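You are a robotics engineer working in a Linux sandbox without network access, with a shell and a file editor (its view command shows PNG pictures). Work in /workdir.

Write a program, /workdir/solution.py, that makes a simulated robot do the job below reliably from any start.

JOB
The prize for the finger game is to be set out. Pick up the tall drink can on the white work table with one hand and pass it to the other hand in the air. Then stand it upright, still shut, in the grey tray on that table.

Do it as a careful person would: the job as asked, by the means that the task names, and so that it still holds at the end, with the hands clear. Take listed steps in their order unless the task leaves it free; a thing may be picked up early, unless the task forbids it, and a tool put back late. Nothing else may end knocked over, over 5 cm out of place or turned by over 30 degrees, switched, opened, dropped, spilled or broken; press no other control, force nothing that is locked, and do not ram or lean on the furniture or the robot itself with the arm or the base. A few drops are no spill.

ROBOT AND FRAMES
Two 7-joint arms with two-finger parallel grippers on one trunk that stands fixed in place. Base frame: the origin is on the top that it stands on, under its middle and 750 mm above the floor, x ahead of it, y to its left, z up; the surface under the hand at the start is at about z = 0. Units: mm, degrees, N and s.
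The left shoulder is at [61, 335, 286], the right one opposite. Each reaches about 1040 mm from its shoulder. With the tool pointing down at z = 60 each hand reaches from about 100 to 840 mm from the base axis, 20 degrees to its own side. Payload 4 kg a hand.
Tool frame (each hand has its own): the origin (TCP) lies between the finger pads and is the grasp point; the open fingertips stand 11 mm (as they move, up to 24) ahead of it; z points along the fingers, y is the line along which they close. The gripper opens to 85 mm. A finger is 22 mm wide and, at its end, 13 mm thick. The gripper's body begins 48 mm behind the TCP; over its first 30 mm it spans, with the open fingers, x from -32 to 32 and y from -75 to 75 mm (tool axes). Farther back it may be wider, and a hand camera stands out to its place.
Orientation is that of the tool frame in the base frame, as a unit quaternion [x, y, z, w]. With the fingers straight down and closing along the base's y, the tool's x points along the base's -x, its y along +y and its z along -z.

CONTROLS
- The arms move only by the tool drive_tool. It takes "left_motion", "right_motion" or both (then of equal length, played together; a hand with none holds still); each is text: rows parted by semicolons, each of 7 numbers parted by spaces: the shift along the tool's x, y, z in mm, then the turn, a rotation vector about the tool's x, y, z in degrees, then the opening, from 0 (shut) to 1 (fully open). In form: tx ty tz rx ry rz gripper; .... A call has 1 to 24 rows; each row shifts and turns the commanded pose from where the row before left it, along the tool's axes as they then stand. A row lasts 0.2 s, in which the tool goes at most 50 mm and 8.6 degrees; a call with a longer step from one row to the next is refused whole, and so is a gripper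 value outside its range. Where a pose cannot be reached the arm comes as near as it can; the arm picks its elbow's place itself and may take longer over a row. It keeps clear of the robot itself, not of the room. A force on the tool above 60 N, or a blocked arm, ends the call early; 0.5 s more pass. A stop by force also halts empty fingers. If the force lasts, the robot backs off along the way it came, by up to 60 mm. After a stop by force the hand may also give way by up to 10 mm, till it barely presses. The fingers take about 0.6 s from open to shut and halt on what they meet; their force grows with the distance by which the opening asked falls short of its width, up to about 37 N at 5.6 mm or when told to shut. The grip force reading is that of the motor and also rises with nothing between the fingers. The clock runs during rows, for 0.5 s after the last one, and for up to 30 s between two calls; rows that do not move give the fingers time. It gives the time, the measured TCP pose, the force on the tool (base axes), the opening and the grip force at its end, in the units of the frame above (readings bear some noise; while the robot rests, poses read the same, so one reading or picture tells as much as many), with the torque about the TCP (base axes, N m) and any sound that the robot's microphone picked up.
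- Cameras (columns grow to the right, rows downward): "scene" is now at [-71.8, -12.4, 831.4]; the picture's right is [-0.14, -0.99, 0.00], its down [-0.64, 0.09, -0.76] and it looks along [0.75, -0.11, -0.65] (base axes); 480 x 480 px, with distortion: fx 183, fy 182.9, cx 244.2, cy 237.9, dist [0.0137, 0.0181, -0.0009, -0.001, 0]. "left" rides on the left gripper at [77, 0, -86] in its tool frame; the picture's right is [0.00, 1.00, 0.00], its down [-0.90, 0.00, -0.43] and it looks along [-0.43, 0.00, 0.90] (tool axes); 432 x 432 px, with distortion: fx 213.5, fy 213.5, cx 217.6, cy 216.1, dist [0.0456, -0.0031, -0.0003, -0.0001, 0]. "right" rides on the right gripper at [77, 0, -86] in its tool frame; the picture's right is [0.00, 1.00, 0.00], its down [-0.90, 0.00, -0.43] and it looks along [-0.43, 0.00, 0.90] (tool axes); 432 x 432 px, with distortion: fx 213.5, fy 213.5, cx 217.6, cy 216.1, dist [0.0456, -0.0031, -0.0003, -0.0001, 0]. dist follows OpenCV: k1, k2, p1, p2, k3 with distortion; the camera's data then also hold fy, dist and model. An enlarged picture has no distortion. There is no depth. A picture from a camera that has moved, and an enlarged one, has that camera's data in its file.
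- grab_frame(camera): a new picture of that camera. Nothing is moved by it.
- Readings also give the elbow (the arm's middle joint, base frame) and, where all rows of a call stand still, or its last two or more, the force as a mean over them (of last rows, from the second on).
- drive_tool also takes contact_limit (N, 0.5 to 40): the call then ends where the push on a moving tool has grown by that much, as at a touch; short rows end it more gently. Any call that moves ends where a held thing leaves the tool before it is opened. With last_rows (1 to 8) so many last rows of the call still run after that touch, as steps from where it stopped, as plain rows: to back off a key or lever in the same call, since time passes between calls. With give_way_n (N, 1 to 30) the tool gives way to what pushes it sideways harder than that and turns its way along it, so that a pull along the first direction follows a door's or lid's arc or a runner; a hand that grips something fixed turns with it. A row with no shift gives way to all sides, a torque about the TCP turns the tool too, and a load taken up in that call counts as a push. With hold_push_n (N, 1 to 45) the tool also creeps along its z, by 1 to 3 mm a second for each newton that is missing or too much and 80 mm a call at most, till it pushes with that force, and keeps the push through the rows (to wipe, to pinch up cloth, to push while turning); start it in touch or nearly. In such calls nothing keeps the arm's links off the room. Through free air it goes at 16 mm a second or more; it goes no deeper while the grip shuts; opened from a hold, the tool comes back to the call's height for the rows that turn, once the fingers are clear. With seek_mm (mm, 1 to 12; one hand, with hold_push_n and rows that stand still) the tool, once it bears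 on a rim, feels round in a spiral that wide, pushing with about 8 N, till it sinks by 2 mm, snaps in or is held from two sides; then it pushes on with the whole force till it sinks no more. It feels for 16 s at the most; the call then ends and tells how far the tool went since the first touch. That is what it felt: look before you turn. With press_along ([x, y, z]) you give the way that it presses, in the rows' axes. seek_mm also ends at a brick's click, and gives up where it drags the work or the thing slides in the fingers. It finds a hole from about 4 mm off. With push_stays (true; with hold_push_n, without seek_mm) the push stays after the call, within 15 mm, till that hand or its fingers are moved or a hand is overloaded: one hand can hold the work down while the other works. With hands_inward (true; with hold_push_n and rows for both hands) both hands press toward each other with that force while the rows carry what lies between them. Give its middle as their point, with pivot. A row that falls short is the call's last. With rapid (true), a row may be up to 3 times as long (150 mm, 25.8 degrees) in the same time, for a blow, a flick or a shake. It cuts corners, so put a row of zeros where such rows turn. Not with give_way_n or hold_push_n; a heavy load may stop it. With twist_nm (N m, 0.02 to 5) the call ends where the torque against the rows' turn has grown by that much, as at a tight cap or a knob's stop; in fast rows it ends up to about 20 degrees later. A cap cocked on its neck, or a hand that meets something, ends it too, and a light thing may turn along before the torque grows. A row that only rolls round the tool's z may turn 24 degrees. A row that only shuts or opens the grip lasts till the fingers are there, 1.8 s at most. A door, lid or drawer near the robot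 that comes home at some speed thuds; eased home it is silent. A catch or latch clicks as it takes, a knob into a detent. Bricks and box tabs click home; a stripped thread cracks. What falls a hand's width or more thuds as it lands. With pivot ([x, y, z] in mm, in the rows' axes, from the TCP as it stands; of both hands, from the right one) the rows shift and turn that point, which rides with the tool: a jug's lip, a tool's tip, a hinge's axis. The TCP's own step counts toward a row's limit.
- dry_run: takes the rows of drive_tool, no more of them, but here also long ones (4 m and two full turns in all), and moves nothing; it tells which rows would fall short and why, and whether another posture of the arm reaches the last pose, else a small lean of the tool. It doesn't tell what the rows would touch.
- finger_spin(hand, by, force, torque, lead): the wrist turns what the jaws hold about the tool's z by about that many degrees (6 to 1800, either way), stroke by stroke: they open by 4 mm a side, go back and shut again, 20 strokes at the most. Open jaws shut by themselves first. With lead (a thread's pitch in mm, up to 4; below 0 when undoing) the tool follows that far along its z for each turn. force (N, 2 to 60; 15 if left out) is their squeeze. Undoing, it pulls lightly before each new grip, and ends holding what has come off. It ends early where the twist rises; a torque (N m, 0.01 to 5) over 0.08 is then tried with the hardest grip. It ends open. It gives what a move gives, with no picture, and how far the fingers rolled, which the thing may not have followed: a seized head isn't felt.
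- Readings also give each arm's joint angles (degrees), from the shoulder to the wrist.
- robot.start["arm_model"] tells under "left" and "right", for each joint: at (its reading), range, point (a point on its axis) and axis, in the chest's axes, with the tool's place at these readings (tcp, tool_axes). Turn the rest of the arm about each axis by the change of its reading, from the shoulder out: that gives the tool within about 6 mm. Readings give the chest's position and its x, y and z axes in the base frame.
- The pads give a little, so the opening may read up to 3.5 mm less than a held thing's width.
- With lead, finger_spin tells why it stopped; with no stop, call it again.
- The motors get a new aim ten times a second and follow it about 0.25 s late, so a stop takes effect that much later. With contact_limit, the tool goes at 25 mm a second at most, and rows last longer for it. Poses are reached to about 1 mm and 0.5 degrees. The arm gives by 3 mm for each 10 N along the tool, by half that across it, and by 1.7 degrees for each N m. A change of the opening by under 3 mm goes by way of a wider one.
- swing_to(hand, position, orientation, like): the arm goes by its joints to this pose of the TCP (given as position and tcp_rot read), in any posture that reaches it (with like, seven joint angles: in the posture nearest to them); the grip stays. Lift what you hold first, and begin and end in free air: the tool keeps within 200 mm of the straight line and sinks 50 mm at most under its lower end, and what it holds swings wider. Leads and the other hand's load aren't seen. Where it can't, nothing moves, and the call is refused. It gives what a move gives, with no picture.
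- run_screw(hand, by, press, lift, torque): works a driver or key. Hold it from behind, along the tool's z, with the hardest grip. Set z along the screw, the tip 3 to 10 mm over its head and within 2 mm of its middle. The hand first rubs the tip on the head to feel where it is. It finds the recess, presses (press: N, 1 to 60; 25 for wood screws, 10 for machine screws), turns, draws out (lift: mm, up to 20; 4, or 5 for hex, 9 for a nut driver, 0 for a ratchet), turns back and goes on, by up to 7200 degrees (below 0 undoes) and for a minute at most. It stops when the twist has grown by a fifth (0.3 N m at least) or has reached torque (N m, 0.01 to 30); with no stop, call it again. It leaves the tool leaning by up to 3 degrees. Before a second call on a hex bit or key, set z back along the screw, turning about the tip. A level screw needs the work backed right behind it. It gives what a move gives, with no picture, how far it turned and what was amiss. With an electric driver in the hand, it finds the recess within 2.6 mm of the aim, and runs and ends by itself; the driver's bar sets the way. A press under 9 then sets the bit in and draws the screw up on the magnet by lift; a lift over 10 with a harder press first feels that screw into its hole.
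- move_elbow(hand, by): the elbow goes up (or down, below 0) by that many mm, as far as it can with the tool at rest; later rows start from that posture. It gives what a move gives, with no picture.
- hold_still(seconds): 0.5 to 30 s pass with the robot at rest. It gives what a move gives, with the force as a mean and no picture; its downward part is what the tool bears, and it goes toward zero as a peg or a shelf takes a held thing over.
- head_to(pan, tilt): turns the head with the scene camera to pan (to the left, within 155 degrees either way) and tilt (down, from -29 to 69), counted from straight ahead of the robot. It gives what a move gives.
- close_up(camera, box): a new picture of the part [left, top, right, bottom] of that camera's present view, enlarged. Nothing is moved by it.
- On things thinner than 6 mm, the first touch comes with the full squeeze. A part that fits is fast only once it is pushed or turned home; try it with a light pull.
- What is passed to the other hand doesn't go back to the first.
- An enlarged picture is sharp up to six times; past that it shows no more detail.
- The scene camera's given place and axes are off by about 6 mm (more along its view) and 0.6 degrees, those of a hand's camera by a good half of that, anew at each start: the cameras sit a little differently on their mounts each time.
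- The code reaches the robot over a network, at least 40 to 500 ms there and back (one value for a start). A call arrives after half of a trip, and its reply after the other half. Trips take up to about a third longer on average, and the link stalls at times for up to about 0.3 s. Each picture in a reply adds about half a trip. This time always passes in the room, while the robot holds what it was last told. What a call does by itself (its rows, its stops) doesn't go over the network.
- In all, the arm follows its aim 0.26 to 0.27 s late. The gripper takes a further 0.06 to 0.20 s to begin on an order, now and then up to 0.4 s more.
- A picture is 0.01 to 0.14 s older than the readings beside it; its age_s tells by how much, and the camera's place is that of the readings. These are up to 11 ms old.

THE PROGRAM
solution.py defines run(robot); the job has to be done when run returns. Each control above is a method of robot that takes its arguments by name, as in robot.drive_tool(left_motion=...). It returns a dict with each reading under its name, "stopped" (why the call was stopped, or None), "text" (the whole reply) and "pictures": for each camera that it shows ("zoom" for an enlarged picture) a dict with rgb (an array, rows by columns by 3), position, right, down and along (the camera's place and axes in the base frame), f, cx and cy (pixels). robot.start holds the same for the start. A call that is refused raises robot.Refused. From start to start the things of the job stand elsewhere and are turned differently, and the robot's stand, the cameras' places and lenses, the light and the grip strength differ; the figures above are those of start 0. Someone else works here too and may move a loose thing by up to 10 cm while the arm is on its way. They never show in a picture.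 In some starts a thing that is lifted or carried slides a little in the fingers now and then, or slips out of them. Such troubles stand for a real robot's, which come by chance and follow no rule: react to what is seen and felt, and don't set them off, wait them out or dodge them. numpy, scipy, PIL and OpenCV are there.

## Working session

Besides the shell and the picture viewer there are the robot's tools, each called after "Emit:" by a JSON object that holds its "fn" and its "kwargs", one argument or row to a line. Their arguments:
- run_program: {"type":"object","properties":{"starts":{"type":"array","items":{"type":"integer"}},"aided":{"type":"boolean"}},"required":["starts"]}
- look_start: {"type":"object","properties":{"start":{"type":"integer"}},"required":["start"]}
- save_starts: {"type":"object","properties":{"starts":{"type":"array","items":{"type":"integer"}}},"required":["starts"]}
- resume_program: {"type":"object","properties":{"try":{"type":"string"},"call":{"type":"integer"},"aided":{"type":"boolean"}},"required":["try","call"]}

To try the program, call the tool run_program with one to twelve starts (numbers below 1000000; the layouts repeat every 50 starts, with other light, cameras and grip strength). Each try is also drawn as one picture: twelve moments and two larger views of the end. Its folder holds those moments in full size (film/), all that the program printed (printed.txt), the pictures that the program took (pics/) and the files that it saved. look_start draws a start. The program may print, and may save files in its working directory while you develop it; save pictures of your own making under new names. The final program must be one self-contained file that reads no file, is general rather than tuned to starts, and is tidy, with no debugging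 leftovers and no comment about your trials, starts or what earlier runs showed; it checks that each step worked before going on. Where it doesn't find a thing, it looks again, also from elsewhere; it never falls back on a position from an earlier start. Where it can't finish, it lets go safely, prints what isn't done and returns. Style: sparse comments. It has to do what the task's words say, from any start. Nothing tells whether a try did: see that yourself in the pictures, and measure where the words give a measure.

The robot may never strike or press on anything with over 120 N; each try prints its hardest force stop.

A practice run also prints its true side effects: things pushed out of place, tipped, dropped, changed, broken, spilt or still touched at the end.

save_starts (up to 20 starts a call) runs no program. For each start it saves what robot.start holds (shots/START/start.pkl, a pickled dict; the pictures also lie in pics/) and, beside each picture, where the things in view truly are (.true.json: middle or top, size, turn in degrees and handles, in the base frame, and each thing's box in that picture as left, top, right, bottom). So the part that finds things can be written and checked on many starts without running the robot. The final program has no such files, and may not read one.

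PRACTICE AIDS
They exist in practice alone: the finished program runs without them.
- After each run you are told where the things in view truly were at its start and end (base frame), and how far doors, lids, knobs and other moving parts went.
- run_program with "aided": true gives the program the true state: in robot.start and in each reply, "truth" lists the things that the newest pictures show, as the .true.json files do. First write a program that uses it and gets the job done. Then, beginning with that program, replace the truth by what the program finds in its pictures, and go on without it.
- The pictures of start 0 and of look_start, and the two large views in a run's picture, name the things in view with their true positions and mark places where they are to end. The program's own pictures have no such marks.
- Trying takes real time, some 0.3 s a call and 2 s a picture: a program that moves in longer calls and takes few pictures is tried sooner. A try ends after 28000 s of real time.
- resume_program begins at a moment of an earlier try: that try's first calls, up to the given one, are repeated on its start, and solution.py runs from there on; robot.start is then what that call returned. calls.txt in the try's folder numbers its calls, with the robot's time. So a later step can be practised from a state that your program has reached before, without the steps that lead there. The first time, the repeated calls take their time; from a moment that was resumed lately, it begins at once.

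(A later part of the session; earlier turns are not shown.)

Emit:
{"fn": "run_program", "kwargs": {
  "starts": [40,41,42,43,44,45,46,47,48,49]
}}

```text
start 40: the program ran to its end; ended at 178 s after 120 calls; force stops 0; side effects: none; picture: runs/017_start40/film.png
truly, at the start (base frame, mm): beer can middle [710.0, -179.0, 84.0], turned -171.0 degrees; print tray top [560.0, 111.0, 3.0], turned -90.0 degrees; printed block middle [435.0, 60.0, 11.0], turned -86.0 degrees; sponge middle [435.0, -335.0, 16.0]; tumbler middle [550.0, -450.0, 46.0], turned -90.0 degrees; kitchen scale middle [310.0, 260.0, 9.0], turned -90.0 degrees; scrap cup middle [390.0, -470.0, 33.0], turned -90.0 degrees; ring pull middle [710.0, -180.0, 165.0], turned -171.0 degrees; support scrap middle [382.0, -456.0, 10.0], turned -90.0 degrees; printed gear middle [288.0, 25.0, 9.0], turned -73.0 degrees; printed gear middle [260.0, 70.0, 9.0], turned -90.0 degrees; support scrap middle [407.0, -470.0, 10.0], turned -10.0 degrees; sanding block middle [260.0, -320.0, 15.0], turned 5.0 degrees; kitchen scale tare button middle [224.0, 205.0, 19.0], slid to -0.0 (shut 0.0, open 2.0); support scrap middle [382.0, -484.0, 10.0], turned -50.0 degrees; pliers middle [288.0, -208.0, 8.0], turned -20.0 degrees
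truly, at the end (base frame, mm): beer can middle [559.0, 109.0, 88.0], turned -109.0 degrees; print tray top [560.0, 111.0, 3.0], turned -90.0 degrees; ring pull middle [560.0, 109.0, 169.0], turned -109.0 degrees; kitchen scale middle [310.0, 260.0, 9.0], turned -90.0 degrees; tumbler middle [550.0, -450.0, 46.0], turned -90.0 degrees; printed block middle [435.0, 60.0, 11.0], turned -86.0 degrees; sponge middle [435.0, -335.0, 16.0]; kitchen scale tare button middle [224.0, 205.0, 19.0], slid to -0.0 (shut 0.0, open 2.0); printed gear middle [260.0, 70.0, 9.0], turned -90.0 degrees; printed gear middle [288.0, 25.0, 9.0], turned -73.0 degrees; glue stick middle [580.0, -570.0, 49.0], turned -90.0 degrees; scrap cup middle [390.0, -470.0, 33.0], turned -90.0 degrees; hex key middle [300.0, 460.0, 3.0], turned -10.0 degrees; printed gear middle [240.0, 18.0, 9.0], turned -56.0 degrees; pliers middle [288.0, -208.0, 8.0], turned -20.0 degrees; sanding block middle [260.0, -320.0, 15.0], turned 5.0 degrees
truly, parts that move: kitchen scale tare button slides from 0 (shut) to 2 (open) mm: -0 at the start, -0 to -0 on the way, -0 at the end
Taking it up again: the can slipped out of the right hand.
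The can was passed from the right hand to the left and stands in the tray.

start 41: the program ran to its end; ended at 120 s after 88 calls; force stops 0; side effects: none; picture: runs/017_start41/film.png
truly, at the start (base frame, mm): beer can middle [769.0, -219.0, 84.0], turned 102.0 degrees; print tray top [560.0, 211.0, 3.0], turned -90.0 degrees; tumbler middle [550.0, -350.0, 46.0], turned -90.0 degrees; ring pull middle [768.0, -219.0, 165.0], turned 102.0 degrees; glue stick middle [580.0, -470.0, 49.0], turned -90.0 degrees; sponge middle [435.0, -235.0, 16.0]; scrap cup middle [390.0, -370.0, 33.0], turned -90.0 degrees; support scrap middle [407.0, -370.0, 10.0], turned -10.0 degrees; support scrap middle [382.0, -356.0, 10.0], turned -90.0 degrees; support scrap middle [382.0, -384.0, 10.0], turned -50.0 degrees; printed block middle [435.0, 160.0, 11.0], turned -86.0 degrees; bed cleaner bottle trigger middle [530.0, -639.0, 180.0], turned to -0.0 degrees (shut 0.0, open 20.0); bed cleaner bottle middle [540.0, -610.0, 112.0], turned 70.0 degrees; printed gear middle [288.0, 125.0, 9.0], turned -73.0 degrees; printed gear middle [260.0, 170.0, 9.0], turned -90.0 degrees; printed gear middle [240.0, 118.0, 9.0], turned -56.0 degrees
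truly, at the end (base frame, mm): beer can middle [555.0, 217.0, 88.0], turned 179.0 degrees; print tray top [560.0, 211.0, 3.0], turned -90.0 degrees; ring pull middle [555.0, 216.0, 169.0], turned 179.0 degrees; tumbler middle [550.0, -350.0, 46.0], turned -90.0 degrees; kitchen scale middle [310.0, 360.0, 9.0], turned -90.0 degrees; sponge middle [435.0, -235.0, 16.0]; printed block middle [435.0, 160.0, 11.0], turned -86.0 degrees; glue stick middle [580.0, -470.0, 49.0], turned -90.0 degrees; kitchen scale tare button middle [224.0, 305.0, 19.0], slid to -0.0 (shut 0.0, open 2.0); scrap cup middle [390.0, -370.0, 33.0], turned -90.0 degrees; printed gear middle [260.0, 170.0, 9.0], turned -90.0 degrees; printed gear middle [288.0, 125.0, 9.0], turned -73.0 degrees; hex key middle [300.0, 560.0, 3.0], turned -10.0 degrees; printed gear middle [240.0, 118.0, 9.0], turned -56.0 degrees; bed cleaner bottle middle [540.0, -610.0, 112.0], turned 70.0 degrees; bed cleaner bottle trigger middle [530.0, -639.0, 180.0], turned to -0.0 degrees (shut 0.0, open 20.0)
truly, parts that move: bed cleaner bottle trigger turns from 0 (shut) to 20 (open) degrees: -0 at the start, -0 to -0 on the way, -0 at the end; kitchen scale tare button slides from 0 (shut) to 2 (open) mm: -0 at the start, -0 to -0 on the way, -0 at the end
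The can was passed from the right hand to the left and stands in the tray.

start 42: the program ran to its end; ended at 132 s after 86 calls; force stops 0; side effects: none; picture: runs/017_start42/film.png
truly, at the start (base frame, mm): beer can middle [650.0, -19.0, 84.0], turned -1.0 degrees; print tray top [510.0, 161.0, 3.0], turned -90.0 degrees; printed block middle [385.0, 110.0, 11.0], turned -86.0 degrees; ring pull middle [650.0, -18.0, 165.0], turned -1.0 degrees; kitchen scale middle [260.0, 310.0, 9.0], turned -90.0 degrees; sponge middle [385.0, -285.0, 16.0]; pliers middle [238.0, -157.0, 8.0], turned -20.0 degrees; tumbler middle [500.0, -400.0, 46.0], turned -90.0 degrees; printed gear middle [210.0, 120.0, 9.0], turned -90.0 degrees; printed gear middle [238.0, 75.0, 9.0], turned -73.0 degrees; sanding block middle [210.0, -270.0, 15.0], turned 5.0 degrees; hex key middle [250.0, 510.0, 3.0], turned -10.0 degrees; scrap cup middle [340.0, -420.0, 33.0], turned -90.0 degrees; support scrap middle [357.0, -420.0, 10.0], turned -10.0 degrees; printed gear middle [190.0, 68.0, 9.0], turned -56.0 degrees; support scrap middle [332.0, -434.0, 10.0], turned -50.0 degrees
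truly, at the end (base frame, mm): beer can middle [510.0, 155.0, 88.0], turned 43.0 degrees; print tray top [510.0, 161.0, 3.0], turned -90.0 degrees; ring pull middle [509.0, 155.0, 169.0], turned 43.0 degrees; tumbler middle [500.0, -400.0, 46.0], turned -90.0 degrees; kitchen scale middle [260.0, 310.0, 9.0], turned -90.0 degrees; printed block middle [385.0, 110.0, 11.0], turned -86.0 degrees; sponge middle [385.0, -285.0, 16.0]; kitchen scale tare button middle [174.0, 255.0, 19.0], slid to -0.0 (shut 0.0, open 2.0); glue stick middle [530.0, -520.0, 49.0], turned -90.0 degrees; printed gear middle [210.0, 120.0, 9.0], turned -90.0 degrees; printed gear middle [238.0, 75.0, 9.0], turned -73.0 degrees; hex key middle [250.0, 510.0, 3.0], turned -10.0 degrees; scrap cup middle [340.0, -420.0, 33.0], turned -90.0 degrees; printed gear middle [190.0, 68.0, 9.0], turned -56.0 degrees; bed cleaner bottle middle [490.0, -660.0, 112.0], turned 70.0 degrees
truly, parts that move: bed cleaner bottle trigger turns from 0 (shut) to 20 (open) degrees: -0 at the start, -0 to -0 on the way, -0 at the end; kitchen scale tare button slides from 0 (shut) to 2 (open) mm: -0 at the start, -0 to -0 on the way, -0 at the end
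The can was passed from the right hand to the left and stands in the tray.

start 43: the program ran to its end; ended at 106 s after 86 calls; force stops 0; side effects: none; picture: runs/017_start43/film.png
truly, at the start (base frame, mm): beer can middle [803.0, -122.0, 84.0], turned 47.0 degrees; print tray top [561.0, 84.0, 3.0], turned -95.0 degrees; sponge middle [385.0, -285.0, 16.0]; tumbler middle [500.0, -400.0, 46.0], turned -90.0 degrees; printed block middle [385.0, 110.0, 11.0], turned -86.0 degrees; scrap cup middle [340.0, -420.0, 33.0], turned -90.0 degrees; support scrap middle [357.0, -420.0, 10.0], turned -10.0 degrees; support scrap middle [332.0, -406.0, 10.0], turned -90.0 degrees; ring pull middle [803.0, -122.0, 165.0], turned 47.0 degrees; glue stick middle [530.0, -520.0, 49.0], turned -90.0 degrees; support scrap middle [332.0, -434.0, 10.0], turned -50.0 degrees; kitchen scale middle [260.0, 310.0, 9.0], turned -90.0 degrees; sanding block middle [210.0, -270.0, 15.0], turned 5.0 degrees; pliers middle [238.0, -157.0, 8.0], turned -20.0 degrees; printed gear middle [238.0, 75.0, 9.0], turned -73.0 degrees; printed gear middle [210.0, 120.0, 9.0], turned -90.0 degrees
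truly, at the end (base frame, mm): beer can middle [563.0, 88.0, 88.0], turned 111.0 degrees; print tray top [561.0, 84.0, 3.0], turned -95.0 degrees; ring pull middle [562.0, 88.0, 169.0], turned 111.0 degrees; tumbler middle [500.0, -400.0, 46.0], turned -90.0 degrees; printed block middle [385.0, 110.0, 11.0], turned -86.0 degrees; sponge middle [385.0, -285.0, 16.0]; glue stick middle [530.0, -520.0, 49.0], turned -90.0 degrees; kitchen scale middle [260.0, 310.0, 9.0], turned -90.0 degrees; printed gear middle [238.0, 75.0, 9.0], turned -73.0 degrees; printed gear middle [210.0, 120.0, 9.0], turned -90.0 degrees; scrap cup middle [340.0, -420.0, 33.0], turned -90.0 degrees; kitchen scale tare button middle [174.0, 255.0, 19.0], slid to -0.0 (shut 0.0, open 2.0); printed gear middle [190.0, 68.0, 9.0], turned -56.0 degrees; bed cleaner bottle middle [490.0, -660.0, 112.0], turned 70.0 degrees; bed cleaner bottle trigger middle [480.0, -689.0, 180.0], turned to -0.0 degrees (shut 0.0, open 20.0); hex key middle [250.0, 510.0, 3.0], turned -10.0 degrees
truly, parts that move: kitchen scale tare button slides from 0 (shut) to 2 (open) mm: -0 at the start, -0 to -0 on the way, -0 at the end; bed cleaner bottle trigger turns from 0 (shut) to 20 (open) degrees: -0 at the start, -0 to -0 on the way, -0 at the end
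The can was passed from the right hand to the left and stands in the tray.

start 44: the program ran to its end; ended at 125 s after 90 calls; force stops 0; side effects: none; picture: runs/017_start44/film.png
truly, at the start (base frame, mm): beer can middle [805.0, 160.0, 84.0], turned 134.0 degrees; print tray top [560.0, 211.0, 3.0], turned -90.0 degrees; sponge middle [435.0, -235.0, 16.0]; printed block middle [435.0, 160.0, 11.0], turned -86.0 degrees; pliers middle [288.0, -108.0, 8.0], turned -20.0 degrees; kitchen scale middle [310.0, 360.0, 9.0], turned -90.0 degrees; printed gear middle [288.0, 125.0, 9.0], turned -73.0 degrees; kitchen scale tare button middle [224.0, 305.0, 19.0], slid to -0.0 (shut 0.0, open 2.0); sanding block middle [260.0, -220.0, 15.0], turned 5.0 degrees; printed gear middle [240.0, 118.0, 9.0], turned -56.0 degrees; printed gear middle [260.0, 170.0, 9.0], turned -90.0 degrees; hex key middle [300.0, 560.0, 3.0], turned -10.0 degrees; tumbler middle [550.0, -350.0, 46.0], turned -90.0 degrees; ring pull middle [805.0, 159.0, 165.0], turned 134.0 degrees; scrap cup middle [390.0, -370.0, 33.0], turned -90.0 degrees; support scrap middle [407.0, -370.0, 10.0], turned -10.0 degrees
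truly, at the end (base frame, mm): beer can middle [564.0, 211.0, 88.0], turned -157.0 degrees; print tray top [560.0, 211.0, 3.0], turned -90.0 degrees; ring pull middle [565.0, 211.0, 169.0], turned -157.0 degrees; tumbler middle [550.0, -350.0, 46.0], turned -90.0 degrees; kitchen scale middle [310.0, 360.0, 9.0], turned -90.0 degrees; sponge middle [435.0, -235.0, 16.0]; printed block middle [435.0, 160.0, 11.0], turned -86.0 degrees; glue stick middle [580.0, -470.0, 49.0], turned -90.0 degrees; kitchen scale tare button middle [224.0, 305.0, 19.0], slid to -0.0 (shut 0.0, open 2.0); scrap cup middle [390.0, -370.0, 33.0], turned -90.0 degrees; printed gear middle [260.0, 170.0, 9.0], turned -90.0 degrees; printed gear middle [288.0, 125.0, 9.0], turned -73.0 degrees; hex key middle [300.0, 560.0, 3.0], turned -10.0 degrees; printed gear middle [240.0, 118.0, 9.0], turned -56.0 degrees; bed cleaner bottle middle [540.0, -610.0, 112.0], turned 70.0 degrees; bed cleaner bottle trigger middle [529.0, -639.0, 180.0], turned to -0.0 degrees (shut 0.0, open 20.0)
truly, parts that move: kitchen scale tare button slides from 0 (shut) to 2 (open) mm: -0 at the start, -0 to -0 on the way, -0 at the end; bed cleaner bottle trigger turns from 0 (shut) to 20 (open) degrees: -0 at the start, -0 to -0 on the way, -0 at the end
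The can was passed from the right hand to the left and stands in the tray.

start 45: the program ran to its end; ended at 127 s after 86 calls; force stops 0; side effects: none; picture: runs/017_start45/film.png
truly, at the start (base frame, mm): beer can middle [683.0, -269.0, 84.0], turned 140.0 degrees; print tray top [560.0, 161.0, 3.0], turned -90.0 degrees; bed cleaner bottle trigger middle [530.0, -689.0, 180.0], turned to -0.0 degrees (shut 0.0, open 20.0); printed block middle [435.0, 110.0, 11.0], turned -86.0 degrees; bed cleaner bottle middle [540.0, -660.0, 112.0], turned 70.0 degrees; index card middle [370.0, -635.0, 1.0], turned -104.0 degrees; rubber stamp middle [250.0, -550.0, 39.0], turned -90.0 degrees; printed gear middle [288.0, 75.0, 9.0], turned -73.0 degrees; printed gear middle [260.0, 120.0, 9.0], turned -90.0 degrees; kitchen scale middle [310.0, 310.0, 9.0], turned -90.0 degrees; printed gear middle [240.0, 68.0, 9.0], turned -56.0 degrees; kitchen scale tare button middle [224.0, 255.0, 19.0], slid to -0.0 (shut 0.0, open 2.0); glue stick middle [580.0, -520.0, 49.0], turned -90.0 degrees; scrap cup middle [390.0, -420.0, 33.0], turned -90.0 degrees; support scrap middle [407.0, -420.0, 10.0], turned -10.0 degrees; support scrap middle [382.0, -406.0, 10.0], turned -90.0 degrees
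truly, at the end (base frame, mm): beer can middle [562.0, 167.0, 88.0], turned -152.0 degrees; print tray top [560.0, 161.0, 3.0], turned -90.0 degrees; ring pull middle [562.0, 167.0, 169.0], turned -152.0 degrees; tumbler middle [550.0, -400.0, 46.0], turned -90.0 degrees; kitchen scale middle [310.0, 310.0, 9.0], turned -90.0 degrees; sponge middle [435.0, -285.0, 16.0]; printed block middle [435.0, 110.0, 11.0], turned -86.0 degrees; kitchen scale tare button middle [224.0, 255.0, 19.0], slid to -0.0 (shut 0.0, open 2.0); glue stick middle [580.0, -520.0, 49.0], turned -90.0 degrees; scrap cup middle [390.0, -420.0, 33.0], turned -90.0 degrees; printed gear middle [260.0, 120.0, 9.0], turned -90.0 degrees; hex key middle [300.0, 510.0, 3.0], turned -10.0 degrees; printed gear middle [288.0, 75.0, 9.0], turned -73.0 degrees; printed gear middle [240.0, 68.0, 9.0], turned -56.0 degrees; sanding block middle [260.0, -270.0, 15.0], turned 5.0 degrees; pliers middle [288.0, -157.0, 8.0], turned -20.0 degrees
truly, parts that move: bed cleaner bottle trigger turns from 0 (shut) to 20 (open) degrees: -0 at the start, -0 to -0 on the way, -0 at the end; kitchen scale tare button slides from 0 (shut) to 2 (open) mm: -0 at the start, -0 to -0 on the way, -0 at the end
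The can was passed from the right hand to the left and stands in the tray.

start 46: the program ran to its end; ended at 104 s after 86 calls; force stops 0; side effects: none; picture: runs/017_start46/film.png
truly, at the start (base frame, mm): beer can middle [776.0, -113.0, 84.0], turned 59.0 degrees; print tray top [560.0, 161.0, 3.0], turned -90.0 degrees; printed block middle [435.0, 110.0, 11.0], turned -86.0 degrees; printed gear middle [288.0, 75.0, 9.0], turned -73.0 degrees; printed gear middle [260.0, 120.0, 9.0], turned -90.0 degrees; sponge middle [435.0, -285.0, 16.0]; kitchen scale middle [310.0, 310.0, 9.0], turned -90.0 degrees; pliers middle [288.0, -157.0, 8.0], turned -20.0 degrees; printed gear middle [240.0, 68.0, 9.0], turned -56.0 degrees; kitchen scale tare button middle [224.0, 255.0, 19.0], slid to -0.0 (shut 0.0, open 2.0); ring pull middle [775.0, -113.0, 165.0], turned 59.0 degrees; sanding block middle [260.0, -270.0, 15.0], turned 5.0 degrees; tumbler middle [550.0, -400.0, 46.0], turned -90.0 degrees; scrap cup middle [390.0, -420.0, 33.0], turned -90.0 degrees; support scrap middle [407.0, -420.0, 10.0], turned -10.0 degrees; support scrap middle [382.0, -434.0, 10.0], turned -50.0 degrees
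truly, at the end (base frame, mm): beer can middle [566.0, 159.0, 88.0], turned 125.0 degrees; print tray top [560.0, 161.0, 3.0], turned -90.0 degrees; ring pull middle [566.0, 159.0, 169.0], turned 125.0 degrees; tumbler middle [550.0, -400.0, 46.0], turned -90.0 degrees; kitchen scale middle [310.0, 310.0, 9.0], turned -90.0 degrees; printed block middle [435.0, 110.0, 11.0], turned -86.0 degrees; sponge middle [435.0, -285.0, 16.0]; kitchen scale tare button middle [224.0, 255.0, 19.0], slid to -0.0 (shut 0.0, open 2.0); glue stick middle [580.0, -520.0, 49.0], turned -90.0 degrees; scrap cup middle [390.0, -420.0, 33.0], turned -90.0 degrees; printed gear middle [260.0, 120.0, 9.0], turned -90.0 degrees; printed gear middle [288.0, 75.0, 9.0], turned -73.0 degrees; hex key middle [300.0, 510.0, 3.0], turned -10.0 degrees; printed gear middle [240.0, 68.0, 9.0], turned -56.0 degrees; sanding block middle [260.0, -270.0, 15.0], turned 5.0 degrees; pliers middle [288.0, -157.0, 8.0], turned -20.0 degrees
truly, parts that move: kitchen scale tare button slides from 0 (shut) to 2 (open) mm: -0 at the start, -0 to -0 on the way, -0 at the end
The can was passed from the right hand to the left and stands in the tray.

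start 47: the program ran to its end; ended at 108 s after 88 calls; force stops 0; side effects: none; picture: runs/017_start47/film.png
truly, at the start (base frame, mm): beer can middle [832.0, -288.0, 84.0], turned -34.0 degrees; print tray top [594.0, -41.0, 3.0], turned -85.0 degrees; sponge middle [435.0, -335.0, 16.0]; scrap cup middle [390.0, -470.0, 33.0], turned -90.0 degrees; printed block middle [435.0, 60.0, 11.0], turned -86.0 degrees; support scrap middle [382.0, -456.0, 10.0], turned -90.0 degrees; printed gear middle [288.0, 25.0, 9.0], turned -73.0 degrees; support scrap middle [407.0, -470.0, 10.0], turned -10.0 degrees; tumbler middle [550.0, -450.0, 46.0], turned -90.0 degrees; printed gear middle [260.0, 70.0, 9.0], turned -90.0 degrees; support scrap middle [382.0, -484.0, 10.0], turned -50.0 degrees; sanding block middle [260.0, -320.0, 15.0], turned 5.0 degrees; printed gear middle [240.0, 18.0, 9.0], turned -56.0 degrees; kitchen scale tare button middle [224.0, 205.0, 19.0], slid to -0.0 (shut 0.0, open 2.0); kitchen scale middle [310.0, 260.0, 9.0], turned -90.0 degrees; marker pen middle [245.0, -460.0, 9.0], turned -78.0 degrees
truly, at the end (base frame, mm): beer can middle [609.0, -38.0, 88.0], turned 42.0 degrees; print tray top [594.0, -41.0, 3.0], turned -85.0 degrees; ring pull middle [608.0, -38.0, 169.0], turned 42.0 degrees; tumbler middle [550.0, -450.0, 46.0], turned -90.0 degrees; printed block middle [435.0, 60.0, 11.0], turned -86.0 degrees; glue stick middle [580.0, -570.0, 49.0], turned -90.0 degrees; sponge middle [435.0, -335.0, 16.0]; scrap cup middle [390.0, -470.0, 33.0], turned -90.0 degrees; printed gear middle [288.0, 25.0, 9.0], turned -73.0 degrees; support scrap middle [382.0, -456.0, 10.0], turned -90.0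 degrees; bed cleaner bottle trigger middle [529.0, -739.0, 180.0], turned to -0.0 degrees (shut 0.0, open 20.0); bed cleaner bottle middle [540.0, -710.0, 112.0], turned 70.0 degrees; printed gear middle [260.0, 70.0, 9.0], turned -90.0 degrees; kitchen scale middle [310.0, 260.0, 9.0], turned -90.0 degrees; printed gear middle [240.0, 18.0, 9.0], turned -56.0 degrees; kitchen scale tare button middle [224.0, 205.0, 19.0], slid to -0.0 (shut 0.0, open 2.0)
truly, parts that move: kitchen scale tare button slides from 0 (shut) to 2 (open) mm: -0 at the start, -0 to -0 on the way, -0 at the end; bed cleaner bottle trigger turns from 0 (shut) to 20 (open) degrees: -0 at the start, -0 to -0 on the way, -0 at the end
The can was passed from the right hand to the left and stands in the tray.

start 48: the program ran to its end; ended at 127 s after 83 calls; force stops 0; side effects: none; picture: runs/017_start48/film.png
truly, at the start (base frame, mm): beer can middle [615.0, -84.0, 84.0], turned 139.0 degrees; print tray top [510.0, 211.0, 3.0], turned -90.0 degrees; ring pull middle [615.0, -85.0, 165.0], turned 139.0 degrees; sponge middle [385.0, -235.0, 16.0]; printed block middle [385.0, 160.0, 11.0], turned -86.0 degrees; tumbler middle [500.0, -350.0, 46.0], turned -90.0 degrees; pliers middle [238.0, -107.0, 8.0], turned -20.0 degrees; sanding block middle [210.0, -220.0, 15.0], turned 5.0 degrees; scrap cup middle [340.0, -370.0, 33.0], turned -90.0 degrees; kitchen scale middle [260.0, 360.0, 9.0], turned -90.0 degrees; support scrap middle [357.0, -370.0, 10.0], turned -10.0 degrees; support scrap middle [332.0, -384.0, 10.0], turned -50.0 degrees; printed gear middle [238.0, 125.0, 9.0], turned -73.0 degrees; printed gear middle [210.0, 170.0, 9.0],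 turned -90.0 degrees; glue stick middle [530.0, -470.0, 49.0], turned -90.0 degrees; printed gear middle [190.0, 118.0, 9.0], turned -56.0 degrees
truly, at the end (base frame, mm): beer can middle [511.0, 209.0, 88.0], turned -174.0 degrees; print tray top [510.0, 211.0, 3.0], turned -90.0 degrees; ring pull middle [512.0, 208.0, 169.0], turned -174.0 degrees; tumbler middle [500.0, -350.0, 46.0], turned -90.0 degrees; kitchen scale middle [260.0, 360.0, 9.0], turned -90.0 degrees; printed block middle [385.0, 160.0, 11.0], turned -86.0 degrees; glue stick middle [530.0, -470.0, 49.0], turned -90.0 degrees; sponge middle [385.0, -235.0, 16.0]; kitchen scale tare button middle [174.0, 305.0, 19.0], slid to -0.0 (shut 0.0, open 2.0); printed gear middle [210.0, 170.0, 9.0], turned -90.0 degrees; printed gear middle [238.0, 125.0, 9.0], turned -73.0 degrees; scrap cup middle [340.0, -370.0, 33.0], turned -90.0 degrees; hex key middle [250.0, 560.0, 3.0], turned -10.0 degrees; printed gear middle [190.0, 118.0, 9.0], turned -56.0 degrees; bed cleaner bottle middle [490.0, -610.0, 112.0], turned 70.0 degrees; bed cleaner bottle trigger middle [480.0, -639.0, 180.0], turned to -0.0 degrees (shut 0.0, open 20.0)
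truly, parts that move: bed cleaner bottle trigger turns from 0 (shut) to 20 (open) degrees: -0 at the start, -0 to -0 on the way, -0 at the end; kitchen scale tare button slides from 0 (shut) to 2 (open) mm: -0 at the start, -0 to -0 on the way, -0 at the end
The can was passed from the right hand to the left and stands in the tray.

start 49: the program ran to its end; ended at 133 s after 90 calls; force stops 0; side effects: none; picture: runs/017_start49/film.png
truly, at the start (base frame, mm): beer can middle [833.0, -175.0, 84.0], turned -80.0 degrees; print tray top [560.0, 161.0, 3.0], turned -90.0 degrees; printed block middle [435.0, 110.0, 11.0], turned -86.0 degrees; sponge middle [435.0, -285.0, 16.0]; printed gear middle [288.0, 75.0, 9.0], turned -73.0 degrees; printed gear middle [260.0, 120.0, 9.0], turned -90.0 degrees; kitchen scale middle [310.0, 310.0, 9.0], turned -90.0 degrees; tumbler middle [550.0, -400.0, 46.0], turned -90.0 degrees; printed gear middle [240.0, 68.0, 9.0], turned -56.0 degrees; kitchen scale tare button middle [224.0, 255.0, 19.0], slid to -0.0 (shut 0.0, open 2.0); scrap cup middle [390.0, -420.0, 33.0], turned -90.0 degrees; support scrap middle [382.0, -406.0, 10.0], turned -90.0 degrees; support scrap middle [407.0, -420.0, 10.0], turned -10.0 degrees; pliers middle [288.0, -158.0, 8.0], turned -20.0 degrees; sanding block middle [260.0, -270.0, 15.0], turned 5.0 degrees; support scrap middle [382.0, -434.0, 10.0], turned -50.0 degrees
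truly, at the end (base frame, mm): beer can middle [555.0, 169.0, 88.0], turned -4.0 degrees; print tray top [560.0, 161.0, 3.0], turned -90.0 degrees; ring pull middle [555.0, 170.0, 169.0], turned -4.0 degrees; kitchen scale middle [310.0, 310.0, 9.0], turned -90.0 degrees; tumbler middle [550.0, -400.0, 46.0], turned -90.0 degrees; printed block middle [435.0, 110.0, 11.0], turned -86.0 degrees; sponge middle [435.0, -285.0, 16.0]; kitchen scale tare button middle [224.0, 255.0, 19.0], slid to -0.0 (shut 0.0, open 2.0); glue stick middle [580.0, -520.0, 49.0], turned -90.0 degrees; printed gear middle [260.0, 120.0, 9.0], turned -90.0 degrees; hex key middle [300.0, 510.0, 3.0], turned -10.0 degrees; scrap cup middle [390.0, -420.0, 33.0], turned -90.0 degrees; printed gear middle [288.0, 75.0, 9.0], turned -73.0 degrees; printed gear middle [240.0, 68.0, 9.0], turned -56.0 degrees; pliers middle [288.0, -158.0, 8.0], turned -20.0 degrees; sanding block middle [260.0, -270.0, 15.0], turned 5.0 degrees
truly, parts that move: kitchen scale tare button slides from 0 (shut) to 2 (open) mm: -0 at the start, -0 to -0 on the way, -0 at the end
The can was passed from the right hand to the left and stands in the tray.
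```

View /workdir/runs/017_start40/film.png

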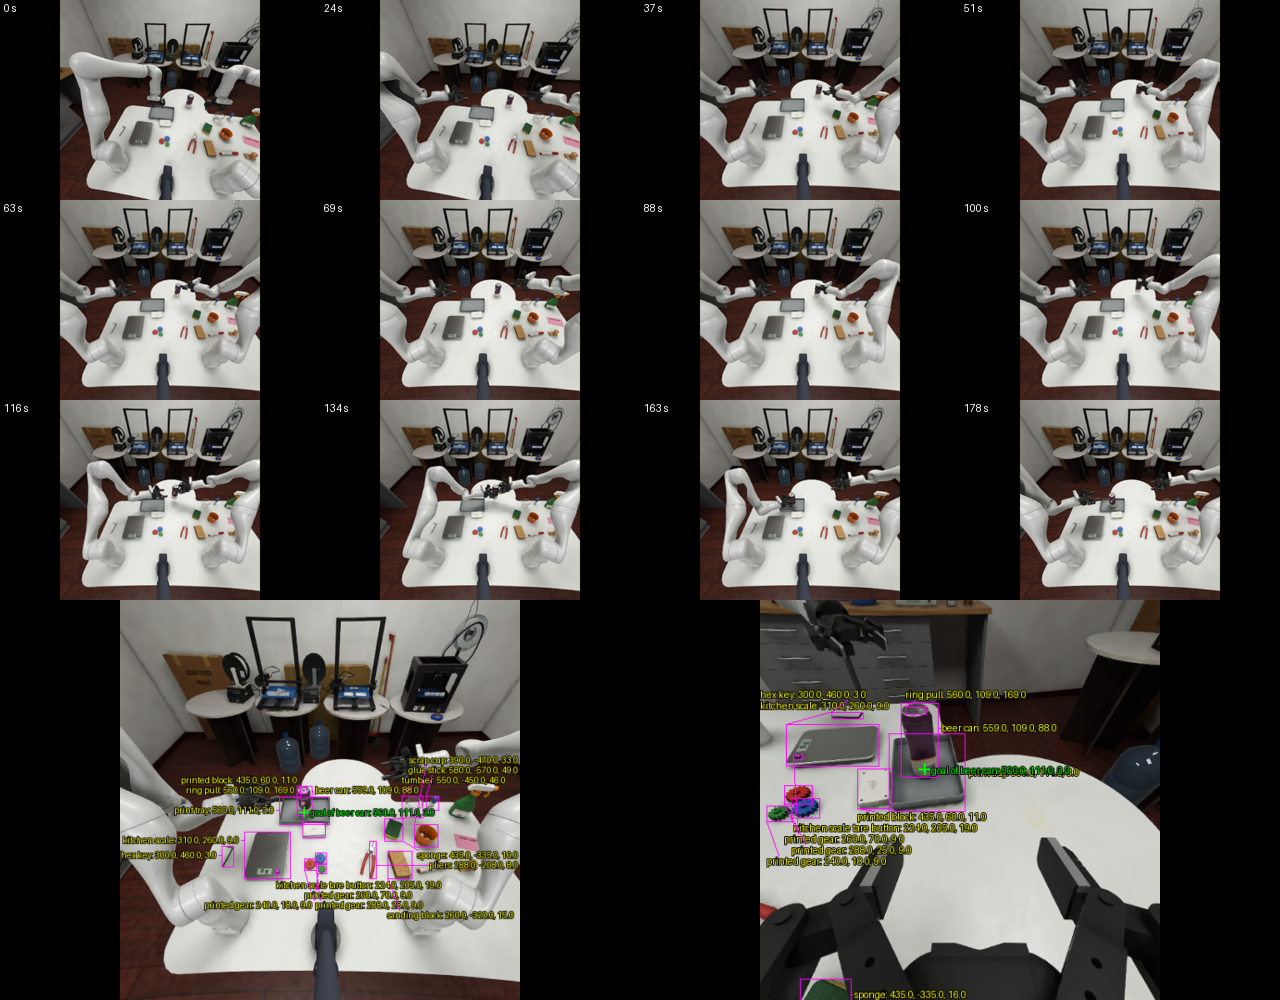

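```bash
cd /workdir/runs/017_start40; sed -n 26,48p calls.txt; ls pics | grep png | sed -n 14,30p; cd /workdir; cat dev/vision.py dev/control.py | cmp - solution.py && echo clean; grep -nE "open\(|truth|pickle|imwrite|\.save" solution.py
```

```text
26 48.8 s drive_tool
27 50.7 s drive_tool
28 51.1 s close_up
29 51.7 s grab_frame
30 52.3 s grab_frame
31 56.0 s drive_tool
32 58.4 s hold_still
33 60.5 s drive_tool
34 62.6 s drive_tool
35 64.1 s drive_tool
36 65.7 s drive_tool
37 66.8 s drive_tool
38 68.2 s head_to
39 68.5 s grab_frame
40 69.1 s close_up
41 69.7 s grab_frame
42 70.2 s grab_frame
43 74.2 s drive_tool
44 74.5 s close_up
45 75.1 s grab_frame
46 75.7 s grab_frame
47 78.5 s drive_tool
48 78.8 s close_up
024_zoom.png
025_left.png
026_right.png
029_zoom.png
030_left.png
031_right.png
035_zoom.png
036_left.png
037_right.png
049_scene.png
050_zoom.png
051_left.png
052_right.png
055_zoom.png
056_left.png
057_right.png
059_zoom.png
clean
```

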